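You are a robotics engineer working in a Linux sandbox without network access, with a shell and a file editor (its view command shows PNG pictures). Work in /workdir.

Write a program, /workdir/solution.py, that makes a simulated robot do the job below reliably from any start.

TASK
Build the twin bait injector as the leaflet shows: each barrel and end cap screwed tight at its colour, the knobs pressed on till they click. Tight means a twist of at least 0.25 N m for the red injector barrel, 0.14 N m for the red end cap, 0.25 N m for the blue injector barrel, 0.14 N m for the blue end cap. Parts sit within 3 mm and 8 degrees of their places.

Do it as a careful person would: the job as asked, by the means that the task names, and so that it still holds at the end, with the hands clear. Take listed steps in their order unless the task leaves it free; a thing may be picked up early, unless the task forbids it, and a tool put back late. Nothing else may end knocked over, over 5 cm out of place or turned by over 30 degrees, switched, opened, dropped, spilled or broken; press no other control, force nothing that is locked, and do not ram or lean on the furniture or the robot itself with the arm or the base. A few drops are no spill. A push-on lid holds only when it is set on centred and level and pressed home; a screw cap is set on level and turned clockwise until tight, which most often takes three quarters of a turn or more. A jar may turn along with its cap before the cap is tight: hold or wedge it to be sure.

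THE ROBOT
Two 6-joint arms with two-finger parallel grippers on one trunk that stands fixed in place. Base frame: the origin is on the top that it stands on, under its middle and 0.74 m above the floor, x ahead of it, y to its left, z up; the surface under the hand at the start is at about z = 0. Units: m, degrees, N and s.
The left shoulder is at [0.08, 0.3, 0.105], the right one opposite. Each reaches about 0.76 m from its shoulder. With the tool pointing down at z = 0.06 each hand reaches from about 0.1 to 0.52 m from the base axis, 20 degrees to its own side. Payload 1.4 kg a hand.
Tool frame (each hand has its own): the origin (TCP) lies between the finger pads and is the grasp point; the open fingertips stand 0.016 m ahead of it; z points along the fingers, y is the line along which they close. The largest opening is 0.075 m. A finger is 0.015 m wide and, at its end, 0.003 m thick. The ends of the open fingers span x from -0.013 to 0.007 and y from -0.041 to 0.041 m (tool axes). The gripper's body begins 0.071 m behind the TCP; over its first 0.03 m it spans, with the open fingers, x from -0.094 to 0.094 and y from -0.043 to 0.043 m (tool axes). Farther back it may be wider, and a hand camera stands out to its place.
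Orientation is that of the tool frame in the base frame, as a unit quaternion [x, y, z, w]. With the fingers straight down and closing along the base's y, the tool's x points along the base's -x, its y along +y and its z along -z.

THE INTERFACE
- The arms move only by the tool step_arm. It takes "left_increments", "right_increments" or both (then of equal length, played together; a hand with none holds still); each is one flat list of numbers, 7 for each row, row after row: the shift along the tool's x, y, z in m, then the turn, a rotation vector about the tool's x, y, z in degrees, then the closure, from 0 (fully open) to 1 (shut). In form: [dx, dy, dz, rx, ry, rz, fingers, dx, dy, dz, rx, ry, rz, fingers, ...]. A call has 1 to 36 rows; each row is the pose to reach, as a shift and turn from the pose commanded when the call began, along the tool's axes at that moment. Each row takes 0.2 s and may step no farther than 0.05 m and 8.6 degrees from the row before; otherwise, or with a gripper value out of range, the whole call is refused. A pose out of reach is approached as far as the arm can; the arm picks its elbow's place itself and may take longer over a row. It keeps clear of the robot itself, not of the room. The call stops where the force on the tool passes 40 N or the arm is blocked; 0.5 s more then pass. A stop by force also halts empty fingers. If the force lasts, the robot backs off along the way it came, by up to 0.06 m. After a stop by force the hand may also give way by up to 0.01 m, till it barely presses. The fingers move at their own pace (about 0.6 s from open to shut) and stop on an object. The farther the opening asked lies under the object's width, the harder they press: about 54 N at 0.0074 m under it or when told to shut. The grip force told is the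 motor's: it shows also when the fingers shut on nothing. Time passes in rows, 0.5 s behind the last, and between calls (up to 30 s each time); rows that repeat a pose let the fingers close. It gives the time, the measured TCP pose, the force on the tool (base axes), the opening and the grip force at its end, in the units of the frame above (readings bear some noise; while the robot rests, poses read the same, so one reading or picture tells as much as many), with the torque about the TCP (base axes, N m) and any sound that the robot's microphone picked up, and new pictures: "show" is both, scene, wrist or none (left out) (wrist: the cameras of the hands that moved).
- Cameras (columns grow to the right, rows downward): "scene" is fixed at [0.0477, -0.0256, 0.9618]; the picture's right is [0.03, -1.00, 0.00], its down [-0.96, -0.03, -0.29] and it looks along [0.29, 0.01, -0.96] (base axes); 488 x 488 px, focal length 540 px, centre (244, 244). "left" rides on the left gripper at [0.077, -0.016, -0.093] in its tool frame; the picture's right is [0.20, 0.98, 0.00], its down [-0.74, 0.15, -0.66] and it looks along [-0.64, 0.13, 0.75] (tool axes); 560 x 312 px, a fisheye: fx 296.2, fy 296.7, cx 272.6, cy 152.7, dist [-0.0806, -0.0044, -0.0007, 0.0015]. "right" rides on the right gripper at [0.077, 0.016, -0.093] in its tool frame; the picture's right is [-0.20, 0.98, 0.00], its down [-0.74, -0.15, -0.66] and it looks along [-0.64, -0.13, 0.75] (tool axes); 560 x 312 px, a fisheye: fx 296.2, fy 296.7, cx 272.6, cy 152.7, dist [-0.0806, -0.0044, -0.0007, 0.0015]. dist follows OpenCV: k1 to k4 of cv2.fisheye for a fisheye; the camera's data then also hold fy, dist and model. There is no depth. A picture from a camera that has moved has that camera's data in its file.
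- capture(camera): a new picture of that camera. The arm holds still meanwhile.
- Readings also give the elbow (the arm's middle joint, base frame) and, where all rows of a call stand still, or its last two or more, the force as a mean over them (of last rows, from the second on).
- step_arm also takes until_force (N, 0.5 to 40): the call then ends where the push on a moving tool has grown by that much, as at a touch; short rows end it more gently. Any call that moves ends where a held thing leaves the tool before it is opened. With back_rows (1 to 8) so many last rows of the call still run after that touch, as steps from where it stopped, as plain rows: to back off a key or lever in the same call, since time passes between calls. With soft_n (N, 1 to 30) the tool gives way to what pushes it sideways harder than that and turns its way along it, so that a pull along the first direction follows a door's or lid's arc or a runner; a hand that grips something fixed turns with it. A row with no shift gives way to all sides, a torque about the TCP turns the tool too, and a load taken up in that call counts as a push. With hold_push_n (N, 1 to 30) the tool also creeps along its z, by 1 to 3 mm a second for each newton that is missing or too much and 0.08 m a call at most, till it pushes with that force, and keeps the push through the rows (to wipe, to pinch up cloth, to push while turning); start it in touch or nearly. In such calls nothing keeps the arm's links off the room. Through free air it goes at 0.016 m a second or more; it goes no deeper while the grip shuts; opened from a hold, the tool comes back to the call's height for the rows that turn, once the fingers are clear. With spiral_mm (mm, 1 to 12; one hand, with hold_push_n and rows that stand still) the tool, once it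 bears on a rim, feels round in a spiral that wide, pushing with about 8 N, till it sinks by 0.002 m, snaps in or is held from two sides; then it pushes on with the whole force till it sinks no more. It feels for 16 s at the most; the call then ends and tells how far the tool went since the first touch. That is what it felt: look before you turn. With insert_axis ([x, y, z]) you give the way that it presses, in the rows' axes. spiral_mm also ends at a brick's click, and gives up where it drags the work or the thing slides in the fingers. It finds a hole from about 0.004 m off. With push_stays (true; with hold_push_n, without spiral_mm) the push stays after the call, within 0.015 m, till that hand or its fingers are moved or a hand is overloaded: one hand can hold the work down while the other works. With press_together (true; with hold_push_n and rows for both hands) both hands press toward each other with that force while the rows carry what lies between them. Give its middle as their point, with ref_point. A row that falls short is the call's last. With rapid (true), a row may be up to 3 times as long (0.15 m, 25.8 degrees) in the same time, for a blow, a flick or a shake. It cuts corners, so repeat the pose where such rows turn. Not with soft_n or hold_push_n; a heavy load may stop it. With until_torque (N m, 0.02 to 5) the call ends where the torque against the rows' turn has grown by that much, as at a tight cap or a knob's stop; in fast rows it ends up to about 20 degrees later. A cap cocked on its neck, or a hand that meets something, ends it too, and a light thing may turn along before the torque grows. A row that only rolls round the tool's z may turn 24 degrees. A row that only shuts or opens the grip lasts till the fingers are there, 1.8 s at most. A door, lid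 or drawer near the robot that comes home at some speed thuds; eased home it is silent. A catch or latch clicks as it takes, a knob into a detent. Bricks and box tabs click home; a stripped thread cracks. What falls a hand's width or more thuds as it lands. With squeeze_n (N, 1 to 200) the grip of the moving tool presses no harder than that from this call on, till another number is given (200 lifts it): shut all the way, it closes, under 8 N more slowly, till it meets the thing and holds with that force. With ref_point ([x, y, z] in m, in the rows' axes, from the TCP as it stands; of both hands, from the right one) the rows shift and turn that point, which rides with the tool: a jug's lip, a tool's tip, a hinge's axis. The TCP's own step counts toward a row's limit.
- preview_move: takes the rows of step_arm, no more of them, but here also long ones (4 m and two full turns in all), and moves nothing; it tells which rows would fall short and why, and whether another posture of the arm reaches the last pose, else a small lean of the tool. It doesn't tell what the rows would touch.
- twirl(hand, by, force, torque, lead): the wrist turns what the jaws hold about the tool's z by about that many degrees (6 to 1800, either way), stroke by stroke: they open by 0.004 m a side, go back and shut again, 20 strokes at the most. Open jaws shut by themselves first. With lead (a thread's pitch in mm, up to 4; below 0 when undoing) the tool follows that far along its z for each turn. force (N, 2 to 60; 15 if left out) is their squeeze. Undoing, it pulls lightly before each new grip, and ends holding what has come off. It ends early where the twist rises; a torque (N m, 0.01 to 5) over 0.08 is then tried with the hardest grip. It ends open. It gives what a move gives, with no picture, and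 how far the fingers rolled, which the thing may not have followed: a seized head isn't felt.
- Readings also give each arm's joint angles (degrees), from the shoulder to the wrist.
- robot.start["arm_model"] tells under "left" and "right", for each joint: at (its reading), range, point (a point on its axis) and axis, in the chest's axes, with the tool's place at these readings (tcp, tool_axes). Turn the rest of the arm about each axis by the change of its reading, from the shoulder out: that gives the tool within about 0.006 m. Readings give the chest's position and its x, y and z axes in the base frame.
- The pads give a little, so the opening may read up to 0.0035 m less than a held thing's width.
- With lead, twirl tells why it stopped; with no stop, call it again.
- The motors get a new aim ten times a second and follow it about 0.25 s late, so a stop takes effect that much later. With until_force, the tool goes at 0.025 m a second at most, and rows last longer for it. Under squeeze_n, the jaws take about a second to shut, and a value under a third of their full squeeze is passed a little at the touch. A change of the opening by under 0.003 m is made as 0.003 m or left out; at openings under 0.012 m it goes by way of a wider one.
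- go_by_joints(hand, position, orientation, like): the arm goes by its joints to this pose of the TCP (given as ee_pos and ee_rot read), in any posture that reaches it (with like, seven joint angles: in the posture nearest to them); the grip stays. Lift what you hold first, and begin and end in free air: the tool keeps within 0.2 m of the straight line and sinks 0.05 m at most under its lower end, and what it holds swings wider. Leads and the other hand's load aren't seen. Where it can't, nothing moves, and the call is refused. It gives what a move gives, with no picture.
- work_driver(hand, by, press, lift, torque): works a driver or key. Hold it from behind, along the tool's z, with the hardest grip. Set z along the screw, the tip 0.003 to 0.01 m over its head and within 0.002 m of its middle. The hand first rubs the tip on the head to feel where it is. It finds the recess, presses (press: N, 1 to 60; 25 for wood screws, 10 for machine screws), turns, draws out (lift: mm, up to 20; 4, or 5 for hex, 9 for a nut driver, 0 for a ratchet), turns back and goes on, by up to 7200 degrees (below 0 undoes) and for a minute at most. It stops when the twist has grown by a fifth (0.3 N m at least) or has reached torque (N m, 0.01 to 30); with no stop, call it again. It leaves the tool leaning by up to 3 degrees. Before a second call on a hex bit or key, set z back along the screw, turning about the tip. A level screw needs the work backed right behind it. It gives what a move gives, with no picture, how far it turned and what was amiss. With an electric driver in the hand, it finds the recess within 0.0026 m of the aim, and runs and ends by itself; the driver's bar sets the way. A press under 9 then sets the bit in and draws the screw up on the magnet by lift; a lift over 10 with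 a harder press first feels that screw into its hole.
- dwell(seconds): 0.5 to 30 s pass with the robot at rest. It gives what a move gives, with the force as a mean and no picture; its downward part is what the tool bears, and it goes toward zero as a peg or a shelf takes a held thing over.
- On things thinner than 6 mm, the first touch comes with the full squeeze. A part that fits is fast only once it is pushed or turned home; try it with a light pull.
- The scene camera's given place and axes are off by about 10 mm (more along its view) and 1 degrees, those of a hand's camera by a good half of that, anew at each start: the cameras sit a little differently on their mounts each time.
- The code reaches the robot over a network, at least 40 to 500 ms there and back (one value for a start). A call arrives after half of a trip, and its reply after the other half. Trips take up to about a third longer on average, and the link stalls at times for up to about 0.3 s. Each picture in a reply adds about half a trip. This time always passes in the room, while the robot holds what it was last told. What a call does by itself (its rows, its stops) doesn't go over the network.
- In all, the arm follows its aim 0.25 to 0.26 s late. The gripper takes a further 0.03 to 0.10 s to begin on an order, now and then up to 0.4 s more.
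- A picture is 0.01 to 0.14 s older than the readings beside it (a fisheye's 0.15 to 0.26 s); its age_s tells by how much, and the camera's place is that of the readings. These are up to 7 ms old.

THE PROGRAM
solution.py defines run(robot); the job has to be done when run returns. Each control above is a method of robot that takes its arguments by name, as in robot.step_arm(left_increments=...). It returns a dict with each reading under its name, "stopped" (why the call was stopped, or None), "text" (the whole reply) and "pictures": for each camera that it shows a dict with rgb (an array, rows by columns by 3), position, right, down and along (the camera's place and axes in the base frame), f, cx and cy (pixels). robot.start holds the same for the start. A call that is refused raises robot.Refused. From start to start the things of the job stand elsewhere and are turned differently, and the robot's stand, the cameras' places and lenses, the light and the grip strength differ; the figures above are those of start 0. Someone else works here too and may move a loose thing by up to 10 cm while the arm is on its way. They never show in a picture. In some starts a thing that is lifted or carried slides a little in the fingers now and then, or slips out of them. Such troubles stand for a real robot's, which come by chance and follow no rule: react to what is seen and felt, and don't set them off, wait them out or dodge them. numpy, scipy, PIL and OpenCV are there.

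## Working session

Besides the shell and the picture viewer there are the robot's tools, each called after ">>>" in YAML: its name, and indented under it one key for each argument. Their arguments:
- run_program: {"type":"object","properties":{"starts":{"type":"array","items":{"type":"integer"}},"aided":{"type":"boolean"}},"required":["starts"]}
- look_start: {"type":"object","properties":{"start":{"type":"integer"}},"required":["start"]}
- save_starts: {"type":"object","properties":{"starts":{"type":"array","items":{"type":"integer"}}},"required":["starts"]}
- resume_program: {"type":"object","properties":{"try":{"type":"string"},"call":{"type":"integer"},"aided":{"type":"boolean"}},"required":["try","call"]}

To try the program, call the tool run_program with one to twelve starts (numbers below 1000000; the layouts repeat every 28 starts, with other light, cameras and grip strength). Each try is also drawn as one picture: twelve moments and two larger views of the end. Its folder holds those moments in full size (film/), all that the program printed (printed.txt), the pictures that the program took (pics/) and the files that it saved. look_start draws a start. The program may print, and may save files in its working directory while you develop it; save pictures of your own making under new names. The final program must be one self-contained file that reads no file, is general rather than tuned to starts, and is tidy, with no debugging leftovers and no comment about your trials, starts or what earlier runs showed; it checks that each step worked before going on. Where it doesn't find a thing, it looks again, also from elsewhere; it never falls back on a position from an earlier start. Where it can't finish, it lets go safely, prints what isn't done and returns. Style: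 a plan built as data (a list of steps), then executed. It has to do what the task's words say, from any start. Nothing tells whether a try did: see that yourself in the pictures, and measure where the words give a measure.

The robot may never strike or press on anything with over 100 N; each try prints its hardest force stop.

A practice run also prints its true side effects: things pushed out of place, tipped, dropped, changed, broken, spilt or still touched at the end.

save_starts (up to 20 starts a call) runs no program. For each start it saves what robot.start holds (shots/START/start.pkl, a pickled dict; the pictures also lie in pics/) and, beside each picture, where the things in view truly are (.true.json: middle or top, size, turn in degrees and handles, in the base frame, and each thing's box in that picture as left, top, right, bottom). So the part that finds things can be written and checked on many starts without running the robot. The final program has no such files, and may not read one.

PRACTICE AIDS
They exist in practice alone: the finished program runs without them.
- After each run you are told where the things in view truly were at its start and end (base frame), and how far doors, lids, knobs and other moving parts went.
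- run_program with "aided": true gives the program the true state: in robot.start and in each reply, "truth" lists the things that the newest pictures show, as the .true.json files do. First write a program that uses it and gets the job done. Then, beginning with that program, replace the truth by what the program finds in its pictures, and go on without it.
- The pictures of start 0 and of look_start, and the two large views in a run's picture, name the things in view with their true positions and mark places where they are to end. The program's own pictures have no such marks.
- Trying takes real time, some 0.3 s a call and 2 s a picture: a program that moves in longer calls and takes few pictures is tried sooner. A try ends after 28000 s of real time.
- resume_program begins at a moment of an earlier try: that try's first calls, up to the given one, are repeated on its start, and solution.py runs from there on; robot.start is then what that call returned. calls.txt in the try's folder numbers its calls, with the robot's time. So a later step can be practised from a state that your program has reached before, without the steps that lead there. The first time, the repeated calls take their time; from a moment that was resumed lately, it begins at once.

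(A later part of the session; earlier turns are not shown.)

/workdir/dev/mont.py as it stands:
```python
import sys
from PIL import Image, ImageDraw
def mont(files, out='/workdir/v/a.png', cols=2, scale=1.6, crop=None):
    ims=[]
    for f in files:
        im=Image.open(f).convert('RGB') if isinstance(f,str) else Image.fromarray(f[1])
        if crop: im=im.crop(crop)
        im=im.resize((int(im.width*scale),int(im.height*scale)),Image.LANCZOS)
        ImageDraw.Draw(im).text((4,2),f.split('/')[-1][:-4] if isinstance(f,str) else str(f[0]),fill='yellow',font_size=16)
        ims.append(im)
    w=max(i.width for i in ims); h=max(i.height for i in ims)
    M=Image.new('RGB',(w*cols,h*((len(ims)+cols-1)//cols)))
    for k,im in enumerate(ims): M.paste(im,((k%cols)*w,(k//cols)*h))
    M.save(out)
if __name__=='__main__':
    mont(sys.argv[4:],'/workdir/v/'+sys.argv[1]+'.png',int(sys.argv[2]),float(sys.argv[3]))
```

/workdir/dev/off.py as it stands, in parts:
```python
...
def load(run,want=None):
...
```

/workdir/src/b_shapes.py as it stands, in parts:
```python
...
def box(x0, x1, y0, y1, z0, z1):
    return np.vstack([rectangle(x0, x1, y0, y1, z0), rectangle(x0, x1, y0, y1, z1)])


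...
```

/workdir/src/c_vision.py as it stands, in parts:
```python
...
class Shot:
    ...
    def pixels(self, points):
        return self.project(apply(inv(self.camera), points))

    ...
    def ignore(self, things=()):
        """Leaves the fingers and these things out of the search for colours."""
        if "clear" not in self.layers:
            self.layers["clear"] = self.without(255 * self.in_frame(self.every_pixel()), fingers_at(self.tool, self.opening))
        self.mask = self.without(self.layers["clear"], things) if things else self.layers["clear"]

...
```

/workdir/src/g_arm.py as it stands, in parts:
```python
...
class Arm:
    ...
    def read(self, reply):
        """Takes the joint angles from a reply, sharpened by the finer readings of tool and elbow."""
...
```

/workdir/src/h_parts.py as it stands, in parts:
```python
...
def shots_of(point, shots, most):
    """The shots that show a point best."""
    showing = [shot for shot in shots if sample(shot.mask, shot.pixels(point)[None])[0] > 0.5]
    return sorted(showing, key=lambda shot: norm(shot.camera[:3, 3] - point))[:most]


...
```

```bash
cd /workdir; cat src/j_grips.py src/k_skills.py; cat dev/rec.py dev/x1.py dev/sm.sh dev/lg.sh
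```

```text
# ---------------------------------------------------------------- choosing grips

PAD = ConvexHull([(-5.2, 15.5), (6.5, 15.8), (6.7, -60), (-70, -60)]).equations
PAD_POINTS = [(0.5, 6), (0.5, 11), (-4, 9), (3, 12)]
RING_WALL, RING_ASIDE = 6.6, 14.7
HAND_CORNERS = {side: np.vstack([solid[ConvexHull(solid).vertices][::1 if len(solid) < 30 else 6] for solid in gripper_body(side)])
                for side in (1, -1)}


class Handling:
    """How parts of a kind are gripped and fitted.

    Bands are the (radius, from, to) of the stretches that the fingers can press on. The part is
    clear of everything at `entry` above its seat, passes its tight fits at the `gates`, where it has
    `play` to each side, and is let go at `drop`, held with the tool at most `tilt` off its axis.
    Until it is screwed or pressed home, it rests `proud` of its seat.
    """

    def __init__(self, bands, squeeze, entry, gates, play, tilt, drop=0.0, proud=0.0, slack=0, step=2.0):
        self.bands, self.squeeze, self.entry, self.gates, self.play = bands, squeeze, entry, gates, play
        self.tilt, self.drop, self.proud, self.slack, self.step = tilt, drop, proud, slack, step


HANDLING = {
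    "insert": Handling([(8.9, 11, 19), (4.9, 1, 11)], 15, entry=11, gates=[11], play=1.2, tilt=45, drop=3, slack=5),
    "ring": Handling([], 200, entry=25, gates=[], play=0.8, tilt=0, drop=25),
    "barrel": Handling([(19.2, 29.6, 41.7), (16.35, 0, 29.6), (16.35, 41.7, 85)], 30, entry=19, gates=[11], play=1.2, tilt=0,
                       drop=3, proud=4.6, step=6.0),
    "brace": Handling([(22, 0, 8)], 25, entry=43, gates=[43], play=0.7, tilt=20),
    "rod": Handling([(12.5, 0, 12), (5.9, 12, 92)], 25, entry=65.5, gates=[65.5], play=0.6, tilt=40, step=8.0),
    "cap": Handling([(20.8, 0.4, 16)], 20, entry=55, gates=[26, 10], play=1.0, tilt=30, drop=4.4, proud=4.4, slack=20),
    "link": Handling([(9.9, 0, 8)], 25, entry=18, gates=[18], play=0.7, tilt=30),
    "knob": Handling([(12, 5, 17)], 30, entry=10, gates=[10], play=0.6, tilt=35, drop=3, slack=12)}


def inside_pad(points):
    """How far points in the tool's frame lie within the outline of a finger."""
    return -np.max(points[..., [0, 2]] @ PAD[:, :2].T + PAD[:, 2], -1)


def wall_grips(on_peg):
    """A ring stays round only if it is taken by its wall.

    On its peg there is next to no wall for the inner finger, so the outer one leans down to meet it.
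    """
    lean, depths = (15, [1.8]) if on_peg else (0, [1.0, 2.0, 3.0])
    side, depth = (grid.ravel() for grid in np.meshgrid([-1, 1], depths))
    tools = shift(0.5, side * RING_ASIDE, 4 - depth) @ DOWN @ rx(side * lean) @ shift(z=-15.7)
    return inv(tools), np.full(len(side), RING_WALL), 0.0 * side, 1.5 + depth / 2


def grip_options(kind):
    """The sound ways to hold a part: its poses in the tool's frame, the widths, the tilts and the merits."""
    handling, options = HANDLING[kind.name], []
    tilts = np.arange(-50, 51, 5) if kind.symmetric else np.arange(-175, 181, 5)
    longest = min(max(high - low for _, low, high in handling.bands), 22)
    for radius, low, high in handling.bands:
        heights = np.arange(low + 0.25, high, 0.5)
        wider = [[x * np.sqrt(r * r - radius * radius), 0, z] for r, z0, z1 in handling.bands if r > radius
                 for x in np.linspace(-1, 1, 7) for z in (z0, z1)]
        for x, z in PAD_POINTS:
            for height in np.arange(high + 2, low - 2.1, -handling.step):
                grips = shift(x, 0, z) @ ry(180 + tilts) @ shift(z=-height)
                line = apply(grips, heights[:, None] * UP)
                contact = 0.5 * np.sum((inside_pad(line) > 1) & (line[..., 2] > -10), 1)
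                sound = contact >= min(4, 0.7 * (high - low))
                if wider:
                    sound &= inside_pad(apply(grips, wider)).max(1) < -2
                merits = (3 * np.minimum(contact / longest, 1) - abs(height - kind.shape.centre[2]) / 60
                          - norm(np.array([x - 0.5, z - 8])) / 8)
                for along in (0,) if kind.round else (0, -15, 15, -30, 30):
                    options.append((grips[sound] @ shift(along), np.full(sound.sum(), 2 * radius), tilts[sound],
                                    merits[sound] - abs(along) / 15))
    columns = [np.concatenate(column) for column in zip(*options)]
    off_the_palm = apply(columns[0], kind.rim)[..., 2].min(1) > -58
    return [column[off_the_palm] for column in columns]


class Station:
    """A pose in which an arm is to take or leave a part, coming from `rise` above it.

    The part may have any spin that looks the same, and may be left `slack` degrees askew to settle
    by itself. At a seat the camera should be able to watch it from a good angle.
    """

    def __init__(self, arm, kind, pose, obstacles, rise=25, slack=0, watch=False):
        self.arm, self.kind, self.pose, self.obstacles = arm, kind, pose, obstacles
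        self.rise, self.slack, self.watch = rise, slack, watch
        spin, askew = np.meshgrid(np.arange(0, 360, 10 if kind.round else 180), np.unique([-slack, 0, slack]))
        self.poses = pose @ rz(spin.ravel()) @ ry(askew.ravel())
        self.poses[:, 2, 3] += apply(pose, kind.rim)[:, 2].min() - apply(self.poses, kind.rim)[..., 2].min(1)
        self.losses = 1.5 * (askew.ravel() != 0)

    def moved_to(self, pose):
        return Station(self.arm, self.kind, pose, self.obstacles, self.rise, self.slack, self.watch)

    def promise(self, grips, widths):
        """For each grip and each spin of the part, the merit of the arm's posture; minus infinity for none."""
        if len(grips) > 100:
            return np.vstack([self.promise(grips[k:k + 100], widths[k:k + 100]) for k in range(0, len(grips), 100)])
        tools = self.poses @ inv(grips)[:, None]
        merits = np.full(tools.shape[:2], -np.inf)
        grip, spin = np.nonzero(tools[..., 2, 2] < -0.45)
        tips = apply(tools[grip, spin], HAND_CORNERS[self.arm.side])
        free = np.all(tips[..., 2] > self.obstacles.height(tips) + 3, 1)
        grip, spin = grip[free], spin[free]
        for side in (1, -1):
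            tips = apply(tools[grip, spin] @ shift(y=side * (widths[grip] / 2 + 1.5)), FINGER_TIP * [1, 0, 1])
            free = np.all(tips[..., 2] > self.obstacles.height(tips) + 1, 1)
            grip, spin = grip[free], spin[free]
        tools = tools[grip, spin]
        q = self.arm.joints(np.stack([tools, shift(z=self.rise) @ tools]))
        room = np.minimum(joint_room(q), q[..., 2] - 28).min(0)
        merit = -np.maximum(12 - room, 0) / 5 - (1 + tools[:, 2, 2]) * 3 - np.abs(q[0, :, 5]) / 200 - self.losses[spin]
        if self.watch:
            slant = angle_between(apply(tools, MOUNTS[self.arm.name][:3, 3]) - self.pose[:3, 3], UP)
            merit -= np.maximum(np.abs(slant - 45) - 12, 0) / 6
        merits[grip, spin] = np.where(room > 3, merit, -np.inf)
        return merits

    def best(self, grip, width, promise, headroom=1.8):
        """The merit, the part's pose and the jaws' opening of the best way to be here with this grip."""
        best = (-np.inf, None, None)
        spins = np.argsort(-promise)[:np.sum(np.isfinite(promise))]
        for gap, loss in ((4, 0.0),) if self.kind.name == "ring" else ((8, 0.0), (5, 0.6), (3, 2.0)):
            spins = spins[promise[spins] - loss > best[0]]
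            if len(spins):
                q, opening = self.arm.joints(self.poses[spins] @ inv(grip)), min(width + 2 * gap, OPEN)
                room = self.arm.room(q, hand_cloud(self.arm.side, opening), self.obstacles, headroom)
                merits = promise[spins] - loss - np.interp(room, [0, 1, 2, 4, 7, 11], [1e3, 5, 2.5, 1, 0.3, 0])
                if merits.max() > max(best[0], -100):
                    best = merits.max(), self.poses[spins[merits.argmax()]], opening
        return best

    def ease(self, grips, widths, merits):
        """The merit of taking the part here with the best of the most promising grips."""
        promise = self.promise(grips, widths)
        return max(merits[k] + self.best(grips[k], widths[k], promise[k])[0] for k in np.argsort(-merits - promise.max(1))[:6])


class Transfer:
    """A way for an arm to carry a part: the grip, where and how far open it is taken, and where it goes."""

    def __init__(self, merit=-np.inf, arm=None, grip=None, width=None, start=None, opening=None, sink=None):
        self.merit, self.arm, self.grip, self.width = merit, arm, grip, width
        self.start, self.opening, self.sink = start, opening, sink


def best_transfer(grips, widths, merits, from_here, source, sink, best):
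    """The better of `best` and the best transfer from the source to the sink."""
    kept = merits + from_here.max(1) > best.merit
    grips, widths, merits, from_here = grips[kept], widths[kept], merits[kept], from_here[kept]
    to_there = sink.promise(grips, widths)
    bounds = merits + from_here.max(1) + to_there.max(1)
    for k in np.argsort(-bounds)[:120]:
        if bounds[k] <= best.merit + 0.25:
            break
        taking, start, opening = source.best(grips[k], widths[k], from_here[k])
        if merits[k] + taking + to_there[k].max() > best.merit:
            merit = merits[k] + taking + sink.best(grips[k], widths[k], to_there[k])[0]
            if merit > best.merit:
                best = Transfer(merit, source.arm, grips[k], widths[k], start, opening, sink)
    return best


def free_spots(arm, obstacles, count):
    """Places on the bare table that have room around them and are handy for the arm."""
    room, away = obstacles.distances(1), GRID - [60, 300 * arm.side]
    merit = np.minimum(room, 75) / 15 - np.abs(norm(away) - 300) / 60 - np.maximum(np.abs(heading(away)) - 45, 0) / 20
    merit[(room < 35) | (GRID[..., 0] < 140) | (obstacles.distances(200) < 130) | (GRID[..., 1] * arm.side < 0)] = -np.inf
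    spots = []
    while len(spots) < count and np.isfinite(merit.max()):
        spots.append(GRID[np.unravel_index(merit.argmax(), merit.shape)])
        merit[norm(GRID - spots[-1]) < 90] = -np.inf
    return spots


def resting(kind, spot, way, tilt):
    """The pose of a part just above a spot on the table."""
    pose = shift(*spot) @ rz(way) @ ry(tilt) @ shift(*-kind.shape.centre)
    return shift(z=0.5 - apply(pose, kind.shape.corners)[:, 2].min()) @ pose


def seat_station(arm, part, seat, obstacles):
    handling = HANDLING[part.kind.name]
    return Station(arm, part.kind, shift(z=handling.drop) @ seat, obstacles, handling.entry - handling.drop + 10, watch=True)


def plan_transfer(bench, part):
    """The next move of a part: to its seat if a grip serves for that, else to a better pose on the table.

    A part that is upside down is first laid on its side; one on its side is stood up.
    """
    kind, obstacles, best = part.kind, bench.obstacles(part), Transfer()
    if kind.name == "ring":
        home = bench.calibration.landmark(f"{part.side} board") @ part.home
        on_peg = norm(part.pose[:3, 3] - home[:3, 3]) < 4 and part.pose[2, 2] > 0.99
        if on_peg:
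            part.pose = shift(*part.pose[:2, 3], home[2, 3])
    grips, widths, tilts, merits = wall_grips(on_peg) if kind.name == "ring" else grip_options(kind)
    sources = [Station(arm, kind, part.pose, obstacles) for arm in bench.arms_for(part.centre)]
    sources = [(source, source.promise(grips, widths) - 1.5 * rank + bench.whim(len(source.poses)))
               for rank, source in enumerate(sources)]
    fitting = np.where(np.abs(tilts) <= HANDLING[kind.name].tilt, merits - np.abs(tilts) / 25, -np.inf)
    for source, from_here in sources:
        sink = seat_station(source.arm, part, bench.seat(part), obstacles)
        best = best_transfer(grips, widths, fitting, from_here, source, sink, best)
    steep = np.abs(np.abs(tilts) - 52) < 9
    for tilt, loss in ((0, 5), (90, 13))[:1 if kind.symmetric else 2]:
        ways = range(0, 360, 45) if tilt else (0,) if kind.round else (0, 60, 120)
        for source, from_here in sources if best.merit < 2 - loss else ():
            for pose in (resting(kind, spot, way, tilt) for spot in free_spots(source.arm, obstacles, 3) for way in ways):
                sink = Station(source.arm, kind, pose, obstacles, slack=15 if tilt else HANDLING[kind.name].slack)
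                onward = Station(source.arm, kind, pose, obstacles).ease(grips[steep], widths[steep], merits[steep]) if tilt else 0
                best = best_transfer(grips, widths, merits + onward - loss, from_here, source, sink, best)
    if best.arm is None:
        raise NoWay(f"no grip was found for the {part.name}")
    return best


# ---------------------------------------------------------------- handling

BLOCK_WEIGHT, BLOCK_WIDTH = 11.0, 48.5
BLOCK_SKIN = skin(BLOCK.solids[:2], 8.0)
SCREWING = {"barrel": (32.7, 77.0, 40.0), "cap": (41.6, 16.0, 60.0)}
BLOCK_GRIPS = np.array([rz(end) @ shift(along, 0, 28 + abs(tilt) / 6) @ DOWN @ rz(spin) @ ry(tilt)
                        for along, spin, tilt in ((17, 0, 0), (17, 0, 18), (20, 0, -18), (23, 180, 18)) for end in (0, 180)])


def block_is_handy(x, y, yaw):
    """Whether the block stands where the hands can turn both end caps."""
    return 186 < x < 250 - 0.3 * abs(y) and abs(y) < 58 and abs(abs(wrap(yaw)) - 90) < 20


def between_fingers(grip, kind):
    """The grip once the closing fingers have centred the part and squared it to their faces."""
    middle = apply(grip, kind.shape.centre)
    axis = unit(grip[:3, 2] * [1, 0, 1])
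    across = np.array([0, 1 if kind.round else np.sign(grip[1, 1]), 0])
    return frame(np.transpose([np.cross(across, axis), across, axis]), middle * [1, 0, 1]) @ shift(*-kind.shape.centre)


class Descent:
    """The line along which a held part goes down to its seat, in the spin of a given pose."""

    def __init__(self, bench, arm, pose):
        self.bench, self.arm, self.part = bench, arm, arm.held
        self.spin = inv(self.seat) @ pose
        self.spin[2, 3], self.aside = 0, np.zeros(2)

    @property
    def seat(self):
        return self.bench.seat(self.part)

    @property
    def height(self):
        return (inv(self.seat) @ self.arm.tool @ self.arm.grip)[2, 3]

    def tool(self, height):
        return self.seat @ shift(*self.aside, height) @ self.spin @ inv(self.arm.grip)

    def settle(self, height, within, tries, above):
        self.arm.settle(self.tool(height), within, tries, above, self.arm.grip[:3, 3])


class Thread:
    """The poses of a hand that turns a part about the axis of its seat, by their clockwise roll."""

    def __init__(self, bench, arm, part):
        self.bench, self.arm, self.part = bench, arm, part
        self.width, self.height, self.hover, self.aside = *SCREWING[part.kind.name], 0.0
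        self.obstacles = bench.obstacles(part)
        rolls = np.arange(-129, 130, 3.0)
        q = arm.joints(self.tools(rolls))
        sound = joint_room(q) > 5.5
        sound[sound] = arm.room(q[sound], hand_cloud(arm.side, self.width + 11), self.obstacles, 4) >= 7
        run = max((run[sound[run]] for run in np.split(np.arange(len(rolls)), np.flatnonzero(~sound))), key=len)
        if len(run) < 12:
            raise NoWay(f"the {arm.name} hand has no room to turn the {part.name}")
        self.first, self.last = rolls[run[[0, -1]]]
        self.easiest = np.clip(0, self.first, self.last - 20)

    @property
    def axis(self):
        place = self.bench.seat(self.part)[:3, 3]
        return shift(*place) @ rz(heading(place - [60, 300 * self.arm.side, 0]))

    @property
    def roll(self):
        return -heading(-(inv(self.axis) @ self.arm.tool)[:3, 0])

    def tools(self, rolls):
        return self.axis @ rz(-np.asarray(rolls)) @ shift(self.aside, 0, self.height) @ DOWN

    def path(self, roll):
        return self.arm.joints(self.tools(np.linspace(self.roll, roll, int(abs(roll - self.roll) / 7.2) + 3)[1:]))

    def release(self):
        self.arm.jaws(self.width + 11)
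        self.arm.retrack()

    def grip(self, roll, squeeze):
        """Rolls the open fingers round the part and closes them on it."""
        arm, self.aside = self.arm, 0.0
        arm.follow(self.path(roll), rest=3)
        self.bench.calibration.loosen("block", (0.5, 0.5, 0.4))
        self.bench.look(arm)
        if norm(arm.tool[:3, 3] - self.tools(roll)[:3, 3]) > 1.5:
            arm.settle(self.tools(roll), 1.0, 3)
        arm.jaws(0, squeeze)
        if not -4 < arm.width - self.width < 2:
            raise Failure(f"the {self.part.name} was not gripped for turning")
        self.aside = (rz(self.roll) @ inv(self.axis) @ arm.tool)[0, 3]

    def stroke(self):
        """Turns the part as far as the hand can; false if the twist rises first."""
        try:
            self.arm.follow(self.path(self.roll + 2.5), rest=1, force=-2 * UP)
            self.arm.follow(self.path(self.last), rest=0, force=-2 * UP, until_torque=0.13)
        except (Resistance, Slip):
            return False
        return True

    def tighten(self, twist):
        """Leans on the part and strains the wrist to well over this twist; true if the part withstands it."""
        arm, borne = self.arm, []
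        for share in (1.2, 1.8) + (2.4,) * 6:
            here, ahead = arm.joints(self.tools(self.roll + np.array([0, 5])))
            with suppress(Slip):
                arm.play([here + np.clip((ahead - here) / 0.15, -1, 1) * LAG + arm.loading(here, -10 * UP, -share * twist * UP)] * 3)
            if not arm.tracked:
                break
            borne.append((arm.q[5] - arm.aim[5] - LAG[5]) * STIFFNESS[5] / twist)
            log("   tighten", share, borne[-1], self.roll, arm.reply[arm.name + "_ft_torque"], arm.reply["text"].split("chest axes")[1][62:])
            if sum(np.array(borne) > 1.7) >= 2:
                break
        return sum(np.array(borne) > 1.35) >= 2


# ---- development only: logging
import pickle, time, traceback
np.set_printoptions(precision=2, suppress=True, linewidth=200)
_logf = None
class TooLong(BaseException): pass
class Rec:
    def __init__(s, r): s.r, s.start, s.Refused, s.n, s.t, s.truth = r, r.start, r.Refused, 0, r.start['time'], {}
    def __getattr__(s, name):
        def call(**kw):
            if s.t > 4300: raise TooLong()
            o = getattr(s.r, name)(**kw); s.n += 1; s.t = o.get('time', s.t); s.last = o
            return o
        return call
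REC = None; SHOTS = []
def log(*a):
    global _logf
    if _logf is None: _logf = open('log.txt', 'w')
    print('%4d %5.0f %4.0f' % (REC.n, REC.t, time.process_time()), *[np.round(x, 2) if isinstance(x, (float, np.floating)) else x for x in a], file=_logf, flush=True)
_picture = Arm.picture
def _pic(self):
    s = _picture(self); s.truth = REC.last.get('truth'); s.n = REC.n; s.tag = TAG[0]; SHOTS.append(s)
    for k in range(max(len(SHOTS) - 32, 0), len(SHOTS) - 22):
        if not isinstance(SHOTS[k], dict): SHOTS[k] = _light(SHOTS[k])
    for o in SHOTS[-22:-6]:
        if o not in BENCH[0].overview: o.layers = {}
    return s
def _light(s): return s if isinstance(s, dict) else {k: v for k, v in s.__dict__.items() if k not in ('layers', 'shares', 'raw', 'mask')}
Arm.picture = _pic
TAG = ['']
def save_shots(bench, extra=None):
    L = [_light(s) for s in SHOTS]
    c = bench.calibration
    pickle.dump(dict(shots=L, cal=(c.state, c.covariance, c.known), fixed=[p for _, p in bench.fixed], extra=extra), open('shots.pkl', 'wb'))
import os, copyreg
def checkpoint(B, label):
    b = B.bench; c = b.calibration
    arms = {n: {k: (v.name if k == 'held' and v else v) for k, v in a.__dict__.items() if k not in ('robot', 'calibration', 'reply', 'mate')} for n, a in b.arms.items()}
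    parts = {n: {k: v for k, v in p.__dict__.items() if k not in ('kind', 'seat', 'home')} for n, p in b.parts.items()}
    pickle.dump(dict(cal=(c.state, c.covariance, c.known), arms=arms, parts=parts, fixed=b.fixed[-1][1], clutter=b.clutter[::CELL, ::CELL].astype(np.float16), label=label), open('ck_%d.pkl' % REC.n, 'wb'))
    import resource; log('CHECKPOINT', REC.n, label, resource.getrusage(0).ru_maxrss // 1024)
def restore(B, run, n):
    import glob
    D = pickle.load(open(glob.glob('/workdir/runs/%s*/ck_%d.pkl' % (run, n))[0], 'rb')); b = B.bench; c = b.calibration; REC.n = n
    c.state, c.covariance, c.known = D['cal']; b.fixed = [(MAST, np.eye(4)), (LEAFLET, D['fixed'])]; b.clutter = D['clutter'].astype(np.float32); b.surveyed, b.sweeps = True, 2
    if b.clutter.shape != tuple(EXTENT): b.clutter = np.kron(b.clutter, np.ones((CELL, CELL), np.float32))
    for k, d in D['parts'].items(): b.parts[k].__dict__.update(d)
    for k, d in D['arms'].items():
        b.arms[k].__dict__.update(d); b.arms[k].held = b.parts[d['held']] if d['held'] else None
def truth_of(part):
    key = {'insert': 'insert', 'ring': 'seal', 'barrel': 'injector barrel', 'brace': 'brace', 'rod': 'plunger', 'cap': 'end cap', 'link': 'link bar', 'knob': 'knob'}[part.kind.name]
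    L = [t for s in SHOTS[-2:] for t in s.truth or [] if key in t['name'] and 'size' in t]
    if not L or part.pose is None: return ''
    t = min(L, key=lambda t: norm(np.array(t['centre']) * 1000 - part.centre)); return 'T', [round(v * 1000) for v in t['centre']], t['tilt']
BENCH = [None]
_init = Bench.__init__
def _bi(self, robot): _init(self, robot); BENCH[0] = self
Bench.__init__ = _bi
_run = run
def run(robot):
    global REC
    REC = Rec(robot)
    try: _run(REC)
    except TooLong: log('TROUBLE too long')
    finally: save_shots(BENCH[0])
def go_on(robot, run, n, last=None):
    B, b = resumed(robot, run, n); import glob
    label = pickle.load(open(glob.glob('/workdir/runs/%s*/ck_%d.pkl' % (run, n))[0], 'rb'))['label']; T = [title(s) for s in PLAN]
    try: log('undone', execute(PLAN[T.index(label) + 1:T.index(last) + 1 if last else None], B))
    finally: save_shots(b)
MOVES = []
_play = Arm.play
def _pl(self, aims, **o):
    q0, a0, t0 = self.q.copy(), self.aim.copy(), REC.t; _play(self, aims, **o)
    if self.reply.get('heard'): log('   heard', self.reply['heard'])
Arm.play = _pl
def save_moves(): pickle.dump(MOVES, open('moves.pkl', 'wb'))
def resumed(robot, run, n):
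    global REC
    REC = Rec(robot); B = Builder(REC); restore(B, run, n)
    for a in B.bench.arms.values(): a.read(robot.start)
    return B, B.bench
def T(f, *x, **k):
    try: f(*x, **k); return True
    except Failure as e: log('   STOP', str(e)[:75])
def at(robot, run, ck, n):
    B, b = resumed(robot, run, ck); REC.n = n
    for a in b.arms.values(): a.aim, a.tracked, a.opening = a.q.copy(), False, a.width
    return B, b
def run(robot):
    B, b = at(robot, '058_start37', 122, 168); arm = b.arms['left']; part = b.parts['ring at red']
    try:
        arm.retrack(); seat = b.block @ part.seat
        b.view(arm, seat[:3, 3], 170, but=[part], heights=(0, -40)); B.seated(part, arm)
        for opening in (28, 31):
            tools = shift(*seat[:2, 3], BOSS_TOP + 17) @ rz(heading(part.pose[:3, 2]) + np.array([90, -90, 60, -60, 120, -120])) @ DOWN
            k = np.argmax(joint_room(arm.joints(tools)) > 4); tool = tools[k]; arm.opening = opening
            arm.travel(arm.joints(shift(z=20) @ tool), b.obstacles(part))
            B.sight(arm, part, 15); tool[:2, 3] = (b.block @ part.seat)[:2, 3]
            arm.settle(tool, 0.5, 6, 5); log('width', arm.width, k)
            for d in (5, 5, 5, 6):
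                arm.dip(d); log('dip', (arm.tool - tool)[:3, 3], arm.reply['left_force']); b.look(arm); b.look(arm.mate); log(truth_of(part))
            arm.rise(INSERT_TOP + 35, step=6, rest=4)
            if B.seated(part, arm): break
    finally: save_shots(b)
#!/bin/bash
# sm.sh RUNS...: one summary per run
for r in "$@"; do for d in /workdir/runs/$r*; do f=$d/log.txt; echo "== $(basename $d) steps $(grep -c CHECKPOINT $f) last: $(tail -1 $f | cut -c1-60) dips $(grep -c dipped $f) plans $(grep -c ' plan ' $f) checks $(grep -c ' check ' $f)"; grep -A${CTX:-0} "TROUBLE" $f | grep -v '^--' | cut -c1-200; grep "heard" $f | grep -v snap | awk '{printf "%s:%s ",$1,$5} END {if (NR) print ""}'; done; done
#!/bin/bash
# lg.sh RUN [pattern to drop]: compact log
for f in /workdir/runs/$1*/log.txt; do echo "== $f"; grep -v "look {\|${2:-zzzz}" $f | cut -c1-220 | sed 's/\(settle \[[^]]*\]\).*/\1/; s/  */ /g'; done
```

```bash
cd /workdir; sed -n '/^def fit_pose/,$p' src/c_vision.py src/d_calib.py | head -120; grep -n "def " src/c_vision.py src/d_calib.py src/e_find.py; cat dev/off.py
```

```text
src/c_vision.py:11:def ramp(value, zero, one):
src/c_vision.py:15:def sample(image, uv, smooth=cv2.INTER_LINEAR):
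src/c_vision.py:25:def table_cast(rgb):
src/c_vision.py:36:    def __init__(self, picture, name, aim, opening, gains):
src/c_vision.py:46:    def settle(self, tool, camera):
src/c_vision.py:49:    def shows(self, landmark):
src/c_vision.py:52:    def colours(self, uv):
src/c_vision.py:55:    def every_pixel(self):
src/c_vision.py:58:    def project(self, points):
src/c_vision.py:67:    def pixels(self, points):
src/c_vision.py:70:    def footprints(self):
src/c_vision.py:79:    def in_frame(self, uv):
src/c_vision.py:83:    def layer(self, name):
src/c_vision.py:89:    def silhouette(self, things):
src/c_vision.py:99:    def without(self, mask, things):
src/c_vision.py:103:    def ignore(self, things=()):
src/c_vision.py:109:    def likeness(self, name):
src/c_vision.py:113:        def near(wanted, width, soft):
src/c_vision.py:145:    def visible_edges(self, shape, view, others):
src/c_vision.py:166:    def edges(self, shape, view, reach, others):
src/c_vision.py:203:def best_peaks(contrast, steps, reach):
src/c_vision.py:213:def robust_step(groups, prior, away, reach):
src/d_calib.py:21:    def __init__(self):
src/d_calib.py:30:    def reset(self, name, mean, sigma):
src/d_calib.py:36:    def loosen(self, name, sigma):
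src/d_calib.py:39:    def set_landmark(self, name, x, y, yaw, sigma):
src/d_calib.py:43:    def pose_of(self, name):
src/d_calib.py:47:    def landmark(self, name, state=None):
src/d_calib.py:51:    def joint_error(self, name, q, strain, state):
src/d_calib.py:56:    def base(self, name, state):
src/d_calib.py:60:    def tool(self, name, q, strain=0.0, state=None):
src/d_calib.py:65:    def joints(self, name, tool):
src/d_calib.py:70:    def mount(self, name, state=None):
src/d_calib.py:73:    def place(self, shot, state, wobble=np.zeros(6)):
src/d_calib.py:78:    def nearby(self, state):
src/d_calib.py:82:    def fit_fingers(self, shot):
src/d_calib.py:107:    def update(self, shots, things):
src/d_calib.py:134:    def fit_landmarks(self, shots, pairs):
src/d_calib.py:141:        def measure(shot, name, others, reach):
src/e_find.py:9:def floor_views(shots, colour, z):
src/e_find.py:17:def floor_map(shots, colour, z):
src/e_find.py:24:def best_placement(shots, patches, allowed=True, yaws=range(0, 360, 6)):
src/e_find.py:44:def seek_block(shots, allowed):
src/e_find.py:54:def seek_board(shots, allowed, side):
src/e_find.py:62:def seek_leaflet(shots):
src/e_find.py:73:def seek_clutter(shots, things):
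src/e_find.py:88:def fit_pose(shape, pose, shots, others, sigma, reaches, axes=np.eye(3), slack=0.5):
src/e_find.py:115:def refit_pose(shape, pose, shots, others, sigma, axes=np.eye(3)):
import sys,glob,pickle,time; sys.path.insert(0,'/workdir/dev')
for _f in sorted(glob.glob('/workdir/src/[a-y]_*.py')): exec(compile(open(_f).read(),_f,'exec'))
from mont import mont
np.set_printoptions(precision=2,suppress=True,linewidth=200)
def overlay(shot,items,s=2,crop=None,others=[]):
    im=cv2.resize(np.clip(shot.raw*shot.gains,0,255).astype(np.uint8),None,fx=s,fy=s,interpolation=cv2.INTER_CUBIC); U=[]
    fing=[(a,inv(shot.camera)@b) for a,b in fingers_at(shot.tool,shot.opening)+others]
    for k,(shape,pose) in enumerate(items):
        view=inv(shot.camera)@pose; ch,ol=shot.visible_edges(shape,view,fing); uv=shot.project(apply(view,shape.points[ch])); U.append(uv)
        for (u,v),o in zip(uv,ol): cv2.circle(im,(int(((u+.5)*s-.5)*8),int(((v+.5)*s-.5)*8)),7,(255,0,255) if o else (0,255,255),-1,cv2.LINE_AA,3)
    if crop:
        c=(shot.pixels(apply(items[0][1],items[0][0].centre))*s).astype(int); im=np.pad(im,((crop,crop),(crop,crop),(0,0))); c=np.clip(c,0,[560*s,312*s]).astype(int); im=im[c[1]:c[1]+2*crop,c[0]:c[0]+2*crop]
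    return np.ascontiguousarray(im)
def ray(s,u,v):
    p=(np.array([u,v],float)-s.middle)/s.focal; r=norm(p); a=r
    k1,k2,k3,k4=s.distortion
    for i in range(20): q=a*a; a=r/(1+q*(k1+q*(k2+q*(k3+q*k4))))
    return s.camera[:3,:3]@np.r_[np.sin(a)*p/r,np.cos(a)]
def hit(s,u,v,z=0):
    d=ray(s,u,v); o=s.camera[:3,3]; return o+d*(z-o[2])/d[2]
def tri(*obs):
    A=0;b=0
    for s,u,v in obs: d=ray(s,u,v); P=np.eye(3)-np.outer(d,d); A=A+P; b=b+P@s.camera[:3,3]
    return np.linalg.solve(A,b)
def load(run,want=None):
    D=pickle.load(open(glob.glob('/workdir/runs/%s*'%run)[0]+'/shots.pkl','rb') if not run.startswith('/') else open(run+'/shots.pkl','rb')); S=[]
    P=sorted((f for f in glob.glob(glob.glob('/workdir/runs/%s*'%run)[0]+'/pics/*.png') if 'scene' not in f),key=lambda f:int(f.split('/')[-1].split('_')[0]))[-len(D['shots']):]
    for d,f in zip(D['shots'],P):
        if want is not None and not want(d['n']): continue
        if 'raw' not in d: d['raw']=cv2.imread(f)[...,::-1]; assert d['name'] in f.split('/')[-1]
        s=Shot.__new__(Shot); s.__dict__.update(d); s.mask=None; s.raw=np.ascontiguousarray(s.raw); s.gains=np.ones(3) if s.gains is None else s.gains; s.layers={}; s.shares={}; S.append(s)
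    cal=Calibration(); cal.state,cal.covariance,cal.known=D['cal']
    return cal,S,D
def bench_from(run):
    _,S,D=load(run); b=Bench.__new__(Bench); b.calibration=Calibration(); b.parts=parts_list(); b.arms={}; b.fixed=[(MAST,np.eye(4))]; b.clutter=np.zeros(EXTENT,np.float32)
    for s in S:
        if s.tag=='park': b.calibration.fit_fingers(s)
    b.overview=[s for s in S if s.tag=='survey']
    for s in b.overview: s.settle(*b.calibration.place(s,b.calibration.state))
    b.understand(b.overview); return b,S,D
def use(n): t=open('/workdir/dev/%s.py'%n).read(); exec(t[:t.rindex('\nif __name')].replace("exec(open('/workdir/dev/off.py').read())",''),globals())
class _R: pass
def bench_ck(run, n, start=24):
    D=pickle.load(open(glob.glob('/workdir/runs/%s*/ck_%d.pkl'%(run,n))[0],'rb')); r=_R(); r.start=pickle.load(open('/workdir/shots/%d/start.pkl'%start,'rb')); B=Builder(r); b=B.bench; c=b.calibration
    c.state,c.covariance,c.known=D['cal']; b.fixed=[(MAST,np.eye(4)),(LEAFLET,D['fixed'])]; b.clutter=D['clutter'].astype(np.float32)
    if b.clutter.shape!=tuple(EXTENT): b.clutter=np.kron(b.clutter,np.ones((CELL,CELL),np.float32))
    for k,d in D['parts'].items(): b.parts[k].__dict__.update(d)
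    for k,d in D['arms'].items(): b.arms[k].__dict__.update(d); b.arms[k].held=b.parts[d['held']] if d['held'] else None
    return B,b
log=print
```

```bash
cd /workdir; sed -n '73,122p' src/e_find.py; sed -n '105,156p' src/d_calib.py; sed -n '40,50p' src/c_vision.py; dev/sm.sh 064
```

```text
def seek_clutter(shots, things):
    """A height map of whatever else covers the table, and of the walls that may stand at its edges."""
    views = list(floor_views(shots, "table", 10))
    seen = np.max([weight > 0.05 for weight, _ in views], 0)
    bare = np.max([(weight > 0.05) * likeness for weight, likeness in views], 0) > 0.6
    known = Obstacles(things, np.zeros(EXTENT, np.float32)).height(GRID, 11) > 0
    disc = cv2.getStructuringElement(cv2.MORPH_ELLIPSE, (15, 15))
    covered = cv2.morphologyEx((seen & ~bare & ~known).astype(np.uint8), cv2.MORPH_OPEN, disc)
    depth = cv2.distanceTransform(covered, cv2.DIST_L2, 5) * CELL
    heights = np.minimum(covered * 15 + 2.5 * depth, 105).astype(np.float32)
    rows, columns = (np.flatnonzero(bare.sum(axis) > 25) for axis in (1, 0))
    heights[rows[-1]:] = heights[:, :columns[0] + 1] = heights[:, columns[-1]:] = 900
    return np.kron(heights, np.ones((CELL, CELL), np.float32))


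def fit_pose(shape, pose, shots, others, sigma, reaches, axes=np.eye(3), slack=0.5):
    """Fits a shape's edges to the shots; gives its pose and the share of its edges that was found.

    Sigma is the doubt about the given pose, along and about the axes; slack is that of the cameras' places.
    """
    pivot = frame(axes, apply(pose, shape.centre))
    doubts = np.concatenate([sigma, np.full(3 * len(shots), slack)])
    unknowns, prior = np.zeros(len(doubts)), np.diag(1 / doubts ** 2)
    seen_from = [(inv(shot.camera), others + fingers_at(shot.tool, shot.opening)) for shot in shots]
    seen_from = [(view, [(other, view @ place) for other, place in near]) for view, near in seen_from]
    groups, sought = [], 0
    for reach in reaches:
        poses = pivot @ twist(unknowns[:6] + 1e-3 * np.vstack([np.zeros(6), np.eye(6)])) @ inv(pivot) @ pose
        change = untwist(inv(poses[0]) @ poses[1:]).T / 1e-3
        groups, sought = [], 0
        for k, (shot, (view, near)) in enumerate(zip(shots, seen_from)):
            own = slice(6 + 3 * k, 9 + 3 * k)
            found, offsets, count = shot.edges(shape, view @ shift(*unknowns[own]) @ poses[0], reach, near)
            rows = np.zeros((len(found), len(unknowns)))
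            rows[:, :6], rows[:, own] = found @ change, found[:, :3] @ poses[0, :3, :3].T
            groups.append((rows, offsets))
            sought += count
        unknowns += robust_step(groups, prior, unknowns, reach)[0]
    share = sum(np.sum(np.abs(offsets) < 0.7) for _, offsets in groups) / max(sought, 12)
    return pivot @ twist(unknowns[:6]) @ inv(pivot) @ pose, share


def refit_pose(shape, pose, shots, others, sigma, axes=np.eye(3)):
    """Fits a shape that should be about where it was; only if that fails does it look farther."""
    near = fit_pose(shape, pose, shots, others, sigma, (3, 3, 2, 1.5), axes, 0.15)
    if near[1] > 0.65:
        return near
    wider = [fit_pose(shape, pose, shots, others, np.multiply(sigma, 3), reaches, axes, 0.15)
             for reaches in ((7, 5, 3, 2, 1.5), (18, 12, 8, 5, 3, 2, 1.5))]
    return max([near] + wider, key=lambda fit: fit[1])
        return support

    def update(self, shots, things):
        """Fits the landmarks in the shots and settles the shots' poses.

        Things are (shape, pose) that may hide landmarks. Each shot is told, for each landmark that is
        well in its sight, what share of its edges was found.
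        """
        pairs = []
        for shot in shots:
            shot.shares = {}
            shot.settle(*self.place(shot, self.state))
            others = [(shape, inv(shot.camera) @ pose) for shape, pose in things + fingers_at(shot.tool, shot.opening)]
            for name in sorted(self.known):
                view = inv(shot.camera) @ self.landmark(name)
                if norm(view[:3, 3]) < 450 and len(shot.visible_edges(LANDMARKS[name], view, others)[0]) > 35:
                    pairs.append((shot, name, others))
        while pairs:
            unknowns, information, found = self.fit_landmarks(shots, pairs)
            for (shot, name, _), share in zip(pairs, found):
                shot.shares[name] = share
            if min(found) > 0.55:
                count = len(self.state)
                self.state, self.covariance = unknowns[:count], np.linalg.inv(information)[:count, :count]
                for shot, wobble in zip(shots, unknowns[count:].reshape(-1, 6)):
                    shot.settle(*self.place(shot, self.state, wobble))
                break
            pairs = [pair for pair, share in zip(pairs, found) if share > min(min(found) + 0.1, 0.55)]

    def fit_landmarks(self, shots, pairs):
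        count = len(self.state)
        mean = np.concatenate([self.state, np.zeros(6 * len(shots))])
        covariance = np.diag(np.concatenate([np.zeros(count), np.tile(self.WOBBLE ** 2, len(shots))]))
        covariance[:count, :count] = self.covariance
        unknowns, prior = mean.copy(), np.linalg.inv(covariance)

        def measure(shot, name, others, reach):
            columns = np.concatenate([np.arange(count), count + 6 * shots.index(shot) + np.arange(6)])
            states = self.nearby(unknowns[columns])
            views = inv(self.place(shot, states, states[:, count:])[1]) @ self.landmark(name, states)
            change = np.zeros((6, len(unknowns)))
            change[:, columns] = untwist(inv(views[0]) @ views[1:]).T / 1e-3
            rows, offsets, sought = shot.edges(LANDMARKS[name], views[0], reach, others)
            return rows @ change, offsets, sought

        rows = np.vstack([measure(*pair, 6)[0] for pair in pairs])
        doubt = np.sqrt(np.percentile(np.sum(rows @ covariance * rows, 1), 90)) if len(rows) else 10
        for reach in [r for r in (30, 24, 18, 12, 8) if r < 4 * doubt] + [5, 3, 2, 1.5]:
            found = [measure(*pair, reach) for pair in pairs]
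            step, information = robust_step([group[:2] for group in found], prior, unknowns - mean, reach)
            unknowns += step
        return unknowns, information, [np.sum(np.abs(offsets) < 0.7) / max(sought, 30) for _, offsets, sought in found]
        told = frame(np.transpose([picture[k] for k in ("right", "down", "along")]), np.array(picture["position"]) * 1000)
        self.q = inverse(SIDES[name], told @ inv(MOUNTS[name]))
        self.strain = aim - self.q
        self.tool = self.camera = self.mask = None
        self.layers, self.shares = {}, {}

    def settle(self, tool, camera):
        self.tool, self.camera = tool, camera

    def shows(self, landmark):
        return self.shares.get(landmark, 0) > 0.55
== 064_start56 steps 19 last: 1685  4304  261 TROUBLE too long dips 53 plans 20 checks 18
 973  2483  205 TROUBLE fit knob at blue Failure('the knob at blue was not found') 
1144  2925  222 TROUBLE fit knob at blue Failure('the knob at blue does not go into its place') 
1325  3386  236 TROUBLE fit knob at blue Failure('the knob at blue does not go into its place') 
1505  3846  250 TROUBLE fit knob at blue Failure('the knob at blue does not go into its place') 
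1683  4298  261 TROUBLE fit knob at blue Failure('the knob at blue does not go into its place') 
1685  4304  261 TROUBLE too long
== 064_start58 steps 21 last: 1274  3079  301 CHECKPOINT 1274 clear hands 251 dips 14 plans 18 checks 27
 826  1998  151 TROUBLE fit link Failure('the link does not sit in its place') 
 970  2335  215 TROUBLE fit link NoWay('no free view was found') 
1013  2460  245 TROUBLE fit link NoWay('no free view was found') 
1140  2766  282 TROUBLE fit link NoWay('no free view was found') 
== 064_start59 steps 21 last: 1400  3197  408 CHECKPOINT 1400 clear hands 243 dips 15 plans 18 checks 19
 947  2069  153 TROUBLE fit knob at red Failure('the block is not where it was') 
1046  2332  232 TROUBLE fit knob at blue Failure('the knob at blue was not found') 
1170  2638  296 TROUBLE fit knob at blue Failure('the knob at blue was not found') 
1261  2908  381 TROUBLE fit knob at blue Failure('the knob at blue was not found') 
1350  3102  404 TROUBLE fit knob at blue Failure('the block is not where it was') 
== 064_start61 steps 21 last: 1143  2502  196 CHECKPOINT 1143 clear hands 236 dips 15 plans 23 checks 18
 136   320   68 TROUBLE fit insert at blue NoWay('no free way for the right arm') 
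 181   413   76 TROUBLE fit insert at blue NoWay('no free way for the right arm') 
 777  1717  148 TROUBLE fit blue cap NoWay("out of the right arm's reach") 
1094  2409  192 TROUBLE fit knob at blue Failure('the block is not where it was') 
== 064_start64 steps 2 last:  315   780  135 TROUBLE fit insert at red NoWay('no grip was dips 0 plans 2 checks 0
  72   180   37 TROUBLE fit insert at red Failure('the insert at red was not gripped') 
 127   314   53 TROUBLE fit insert at red Slip('stopped in row 7 (left hand): the held thing left the tool; the commanded pose is now the measured one') 
 176   426   77 TROUBLE fit insert at red NoWay('no grip was found for the insert at red') 
 225   556   98 TROUBLE fit insert at red NoWay('no grip was found for the insert at red') 
 270   667  112 TROUBLE fit insert at red NoWay('no grip was found for the insert at red') 
 315   780  135 TROUBLE fit insert at red NoWay('no grip was found for the insert at red') 
== 064_start65 steps 21 last: 1095  2472  178 CHECKPOINT 1095 clear hands 245 dips 14 plans 18 checks 24
1017  2317  168 TROUBLE fit knob at blue Failure('the right arm fell short') 
== 064_start69 steps 21 last:  930  2207  161 CHECKPOINT 930 clear hands 245 dips 14 plans 17 checks 21
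== 064_start72 steps 21 last: 1003  2505  202 CHECKPOINT 1003 clear hands 244 dips 14 plans 18 checks 24
 842  2133  175 TROUBLE fit knob at red Failure('the knob at red is not where it was') 
 922  2321  194 TROUBLE fit knob at red Failure('the block is not where it was') 
== 064_start75 steps 21 last: 1167  2701  193 CHECKPOINT 1167 clear hands 231 dips 14 plans 19 checks 20
 109   271   46 TROUBLE fit insert at blue NoWay('the insert at blue cannot be set down with this grip') 
1079  2516  185 TROUBLE fit knob at red Failure('the block is not where it was') 
== 064_start81 steps 21 last: 1106  2582  225 CHECKPOINT 1106 clear hands 245 dips 14 plans 20 checks 20
== 064_start82 steps 5 last: 1161  2471  266 TROUBLE fit ring at blue Failure('the ring a dips 2 plans 4 checks 21
 200   470   97 TROUBLE fit ring at blue Failure('the ring at blue does not sit in its place') 
 440   962  136 TROUBLE fit ring at blue Failure('the ring at blue was not found') 
 677  1439  167 TROUBLE fit ring at blue Failure('the ring at blue was not found') 
 802  1726  211 TROUBLE fit ring at blue NoWay('no free view was found') 
 966  2073  236 TROUBLE fit ring at blue NoWay('no free view was found') 
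1161  2471  266 TROUBLE fit ring at blue Failure('the ring at blue was not found') 
```

```bash
cd /workdir; cp -r src /workdir/dev/src_064; cat > /tmp/t.py <<'EOF'
exec(open('/workdir/dev/off.py').read())
ims=[]
for run in ('064_start59','064_start56'):
    cal,S,D=load(run,lambda n:n<60)
    for s in S: s.ignore()
    S=[s for s in S if s.tool is not None] if 0 else S
    break
EOF
cat > /tmp/t.py <<'EOF'
exec(open('/workdir/dev/off.py').read())
cal,S,D=load('064_start59',lambda n:1170<n<1262)
S=[s for s in S if s.tool is not None]
print([(s.n,s.name[0]) for s in S])
out=[]
for side in (1,-1):
    p=np.array([70,side*220,0.]); 
    for s in S: s.ignore()
    for s in shots_of(p,S,2):
        im=np.clip(s.raw*s.gains,0,255).astype(np.uint8).copy()
        for b in (box(-20,130,190,410,0,12),box(-20,120,240,360,0,150)):
            uv=s.pixels(b*[1,side,1])
            for a,c in ((0,1),(1,2),(2,3),(3,0)):
                L=s.pixels(np.linspace(b[a],b[c],20)*[1,side,1]).astype(np.int32); cv2.polylines(im,[L],False,(255,0,255),1)
        out.append(im)
cv2.imwrite('/workdir/v/a.png',np.vstack([np.hstack(out[:2]),np.hstack(out[2:])])[...,::-1])
EOF
python3 /tmp/t.py; sed -n '1,25p' src/e_find.py | head -12
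```

```text
[(1175, 'l'), (1177, 'l'), (1179, 'l'), (1181, 'l'), (1183, 'l'), (1185, 'l'), (1187, 'l'), (1189, 'l'), (1191, 'l'), (1194, 'r'), (1196, 'r'), (1198, 'r'), (1200, 'r'), (1202, 'r'), (1204, 'r'), (1206, 'r'), (1208, 'r'), (1210, 'r'), (1213, 'l'), (1215, 'l'), (1217, 'l'), (1219, 'l'), (1221, 'l'), (1223, 'l'), (1225, 'l'), (1227, 'l'), (1229, 'l'), (1231, 'l'), (1233, 'l'), (1235, 'l'), (1237, 'l'), (1239, 'l'), (1241, 'l'), (1243, 'l'), (1245, 'l'), (1247, 'l'), (1249, 'l'), (1251, 'l'), (1253, 'l'), (1255, 'l'), (1257, 'l'), (1259, 'l'), (1261, 'l')]


# ---------------------------------------------------------------- finding things

CORNER, EXTENT, CELL = np.array([-40, -740]), np.array([780, 1480]), 4
GRID = CORNER + (np.moveaxis(np.indices(EXTENT // CELL), 0, -1) + 0.5) * CELL


def floor_views(shots, colour, z):
    """For each shot, how well it sees each place at height z, and how much that looks like a colour."""
    points = np.dstack([GRID, np.full(GRID.shape[:2], z)])
    for shot in shots:
```

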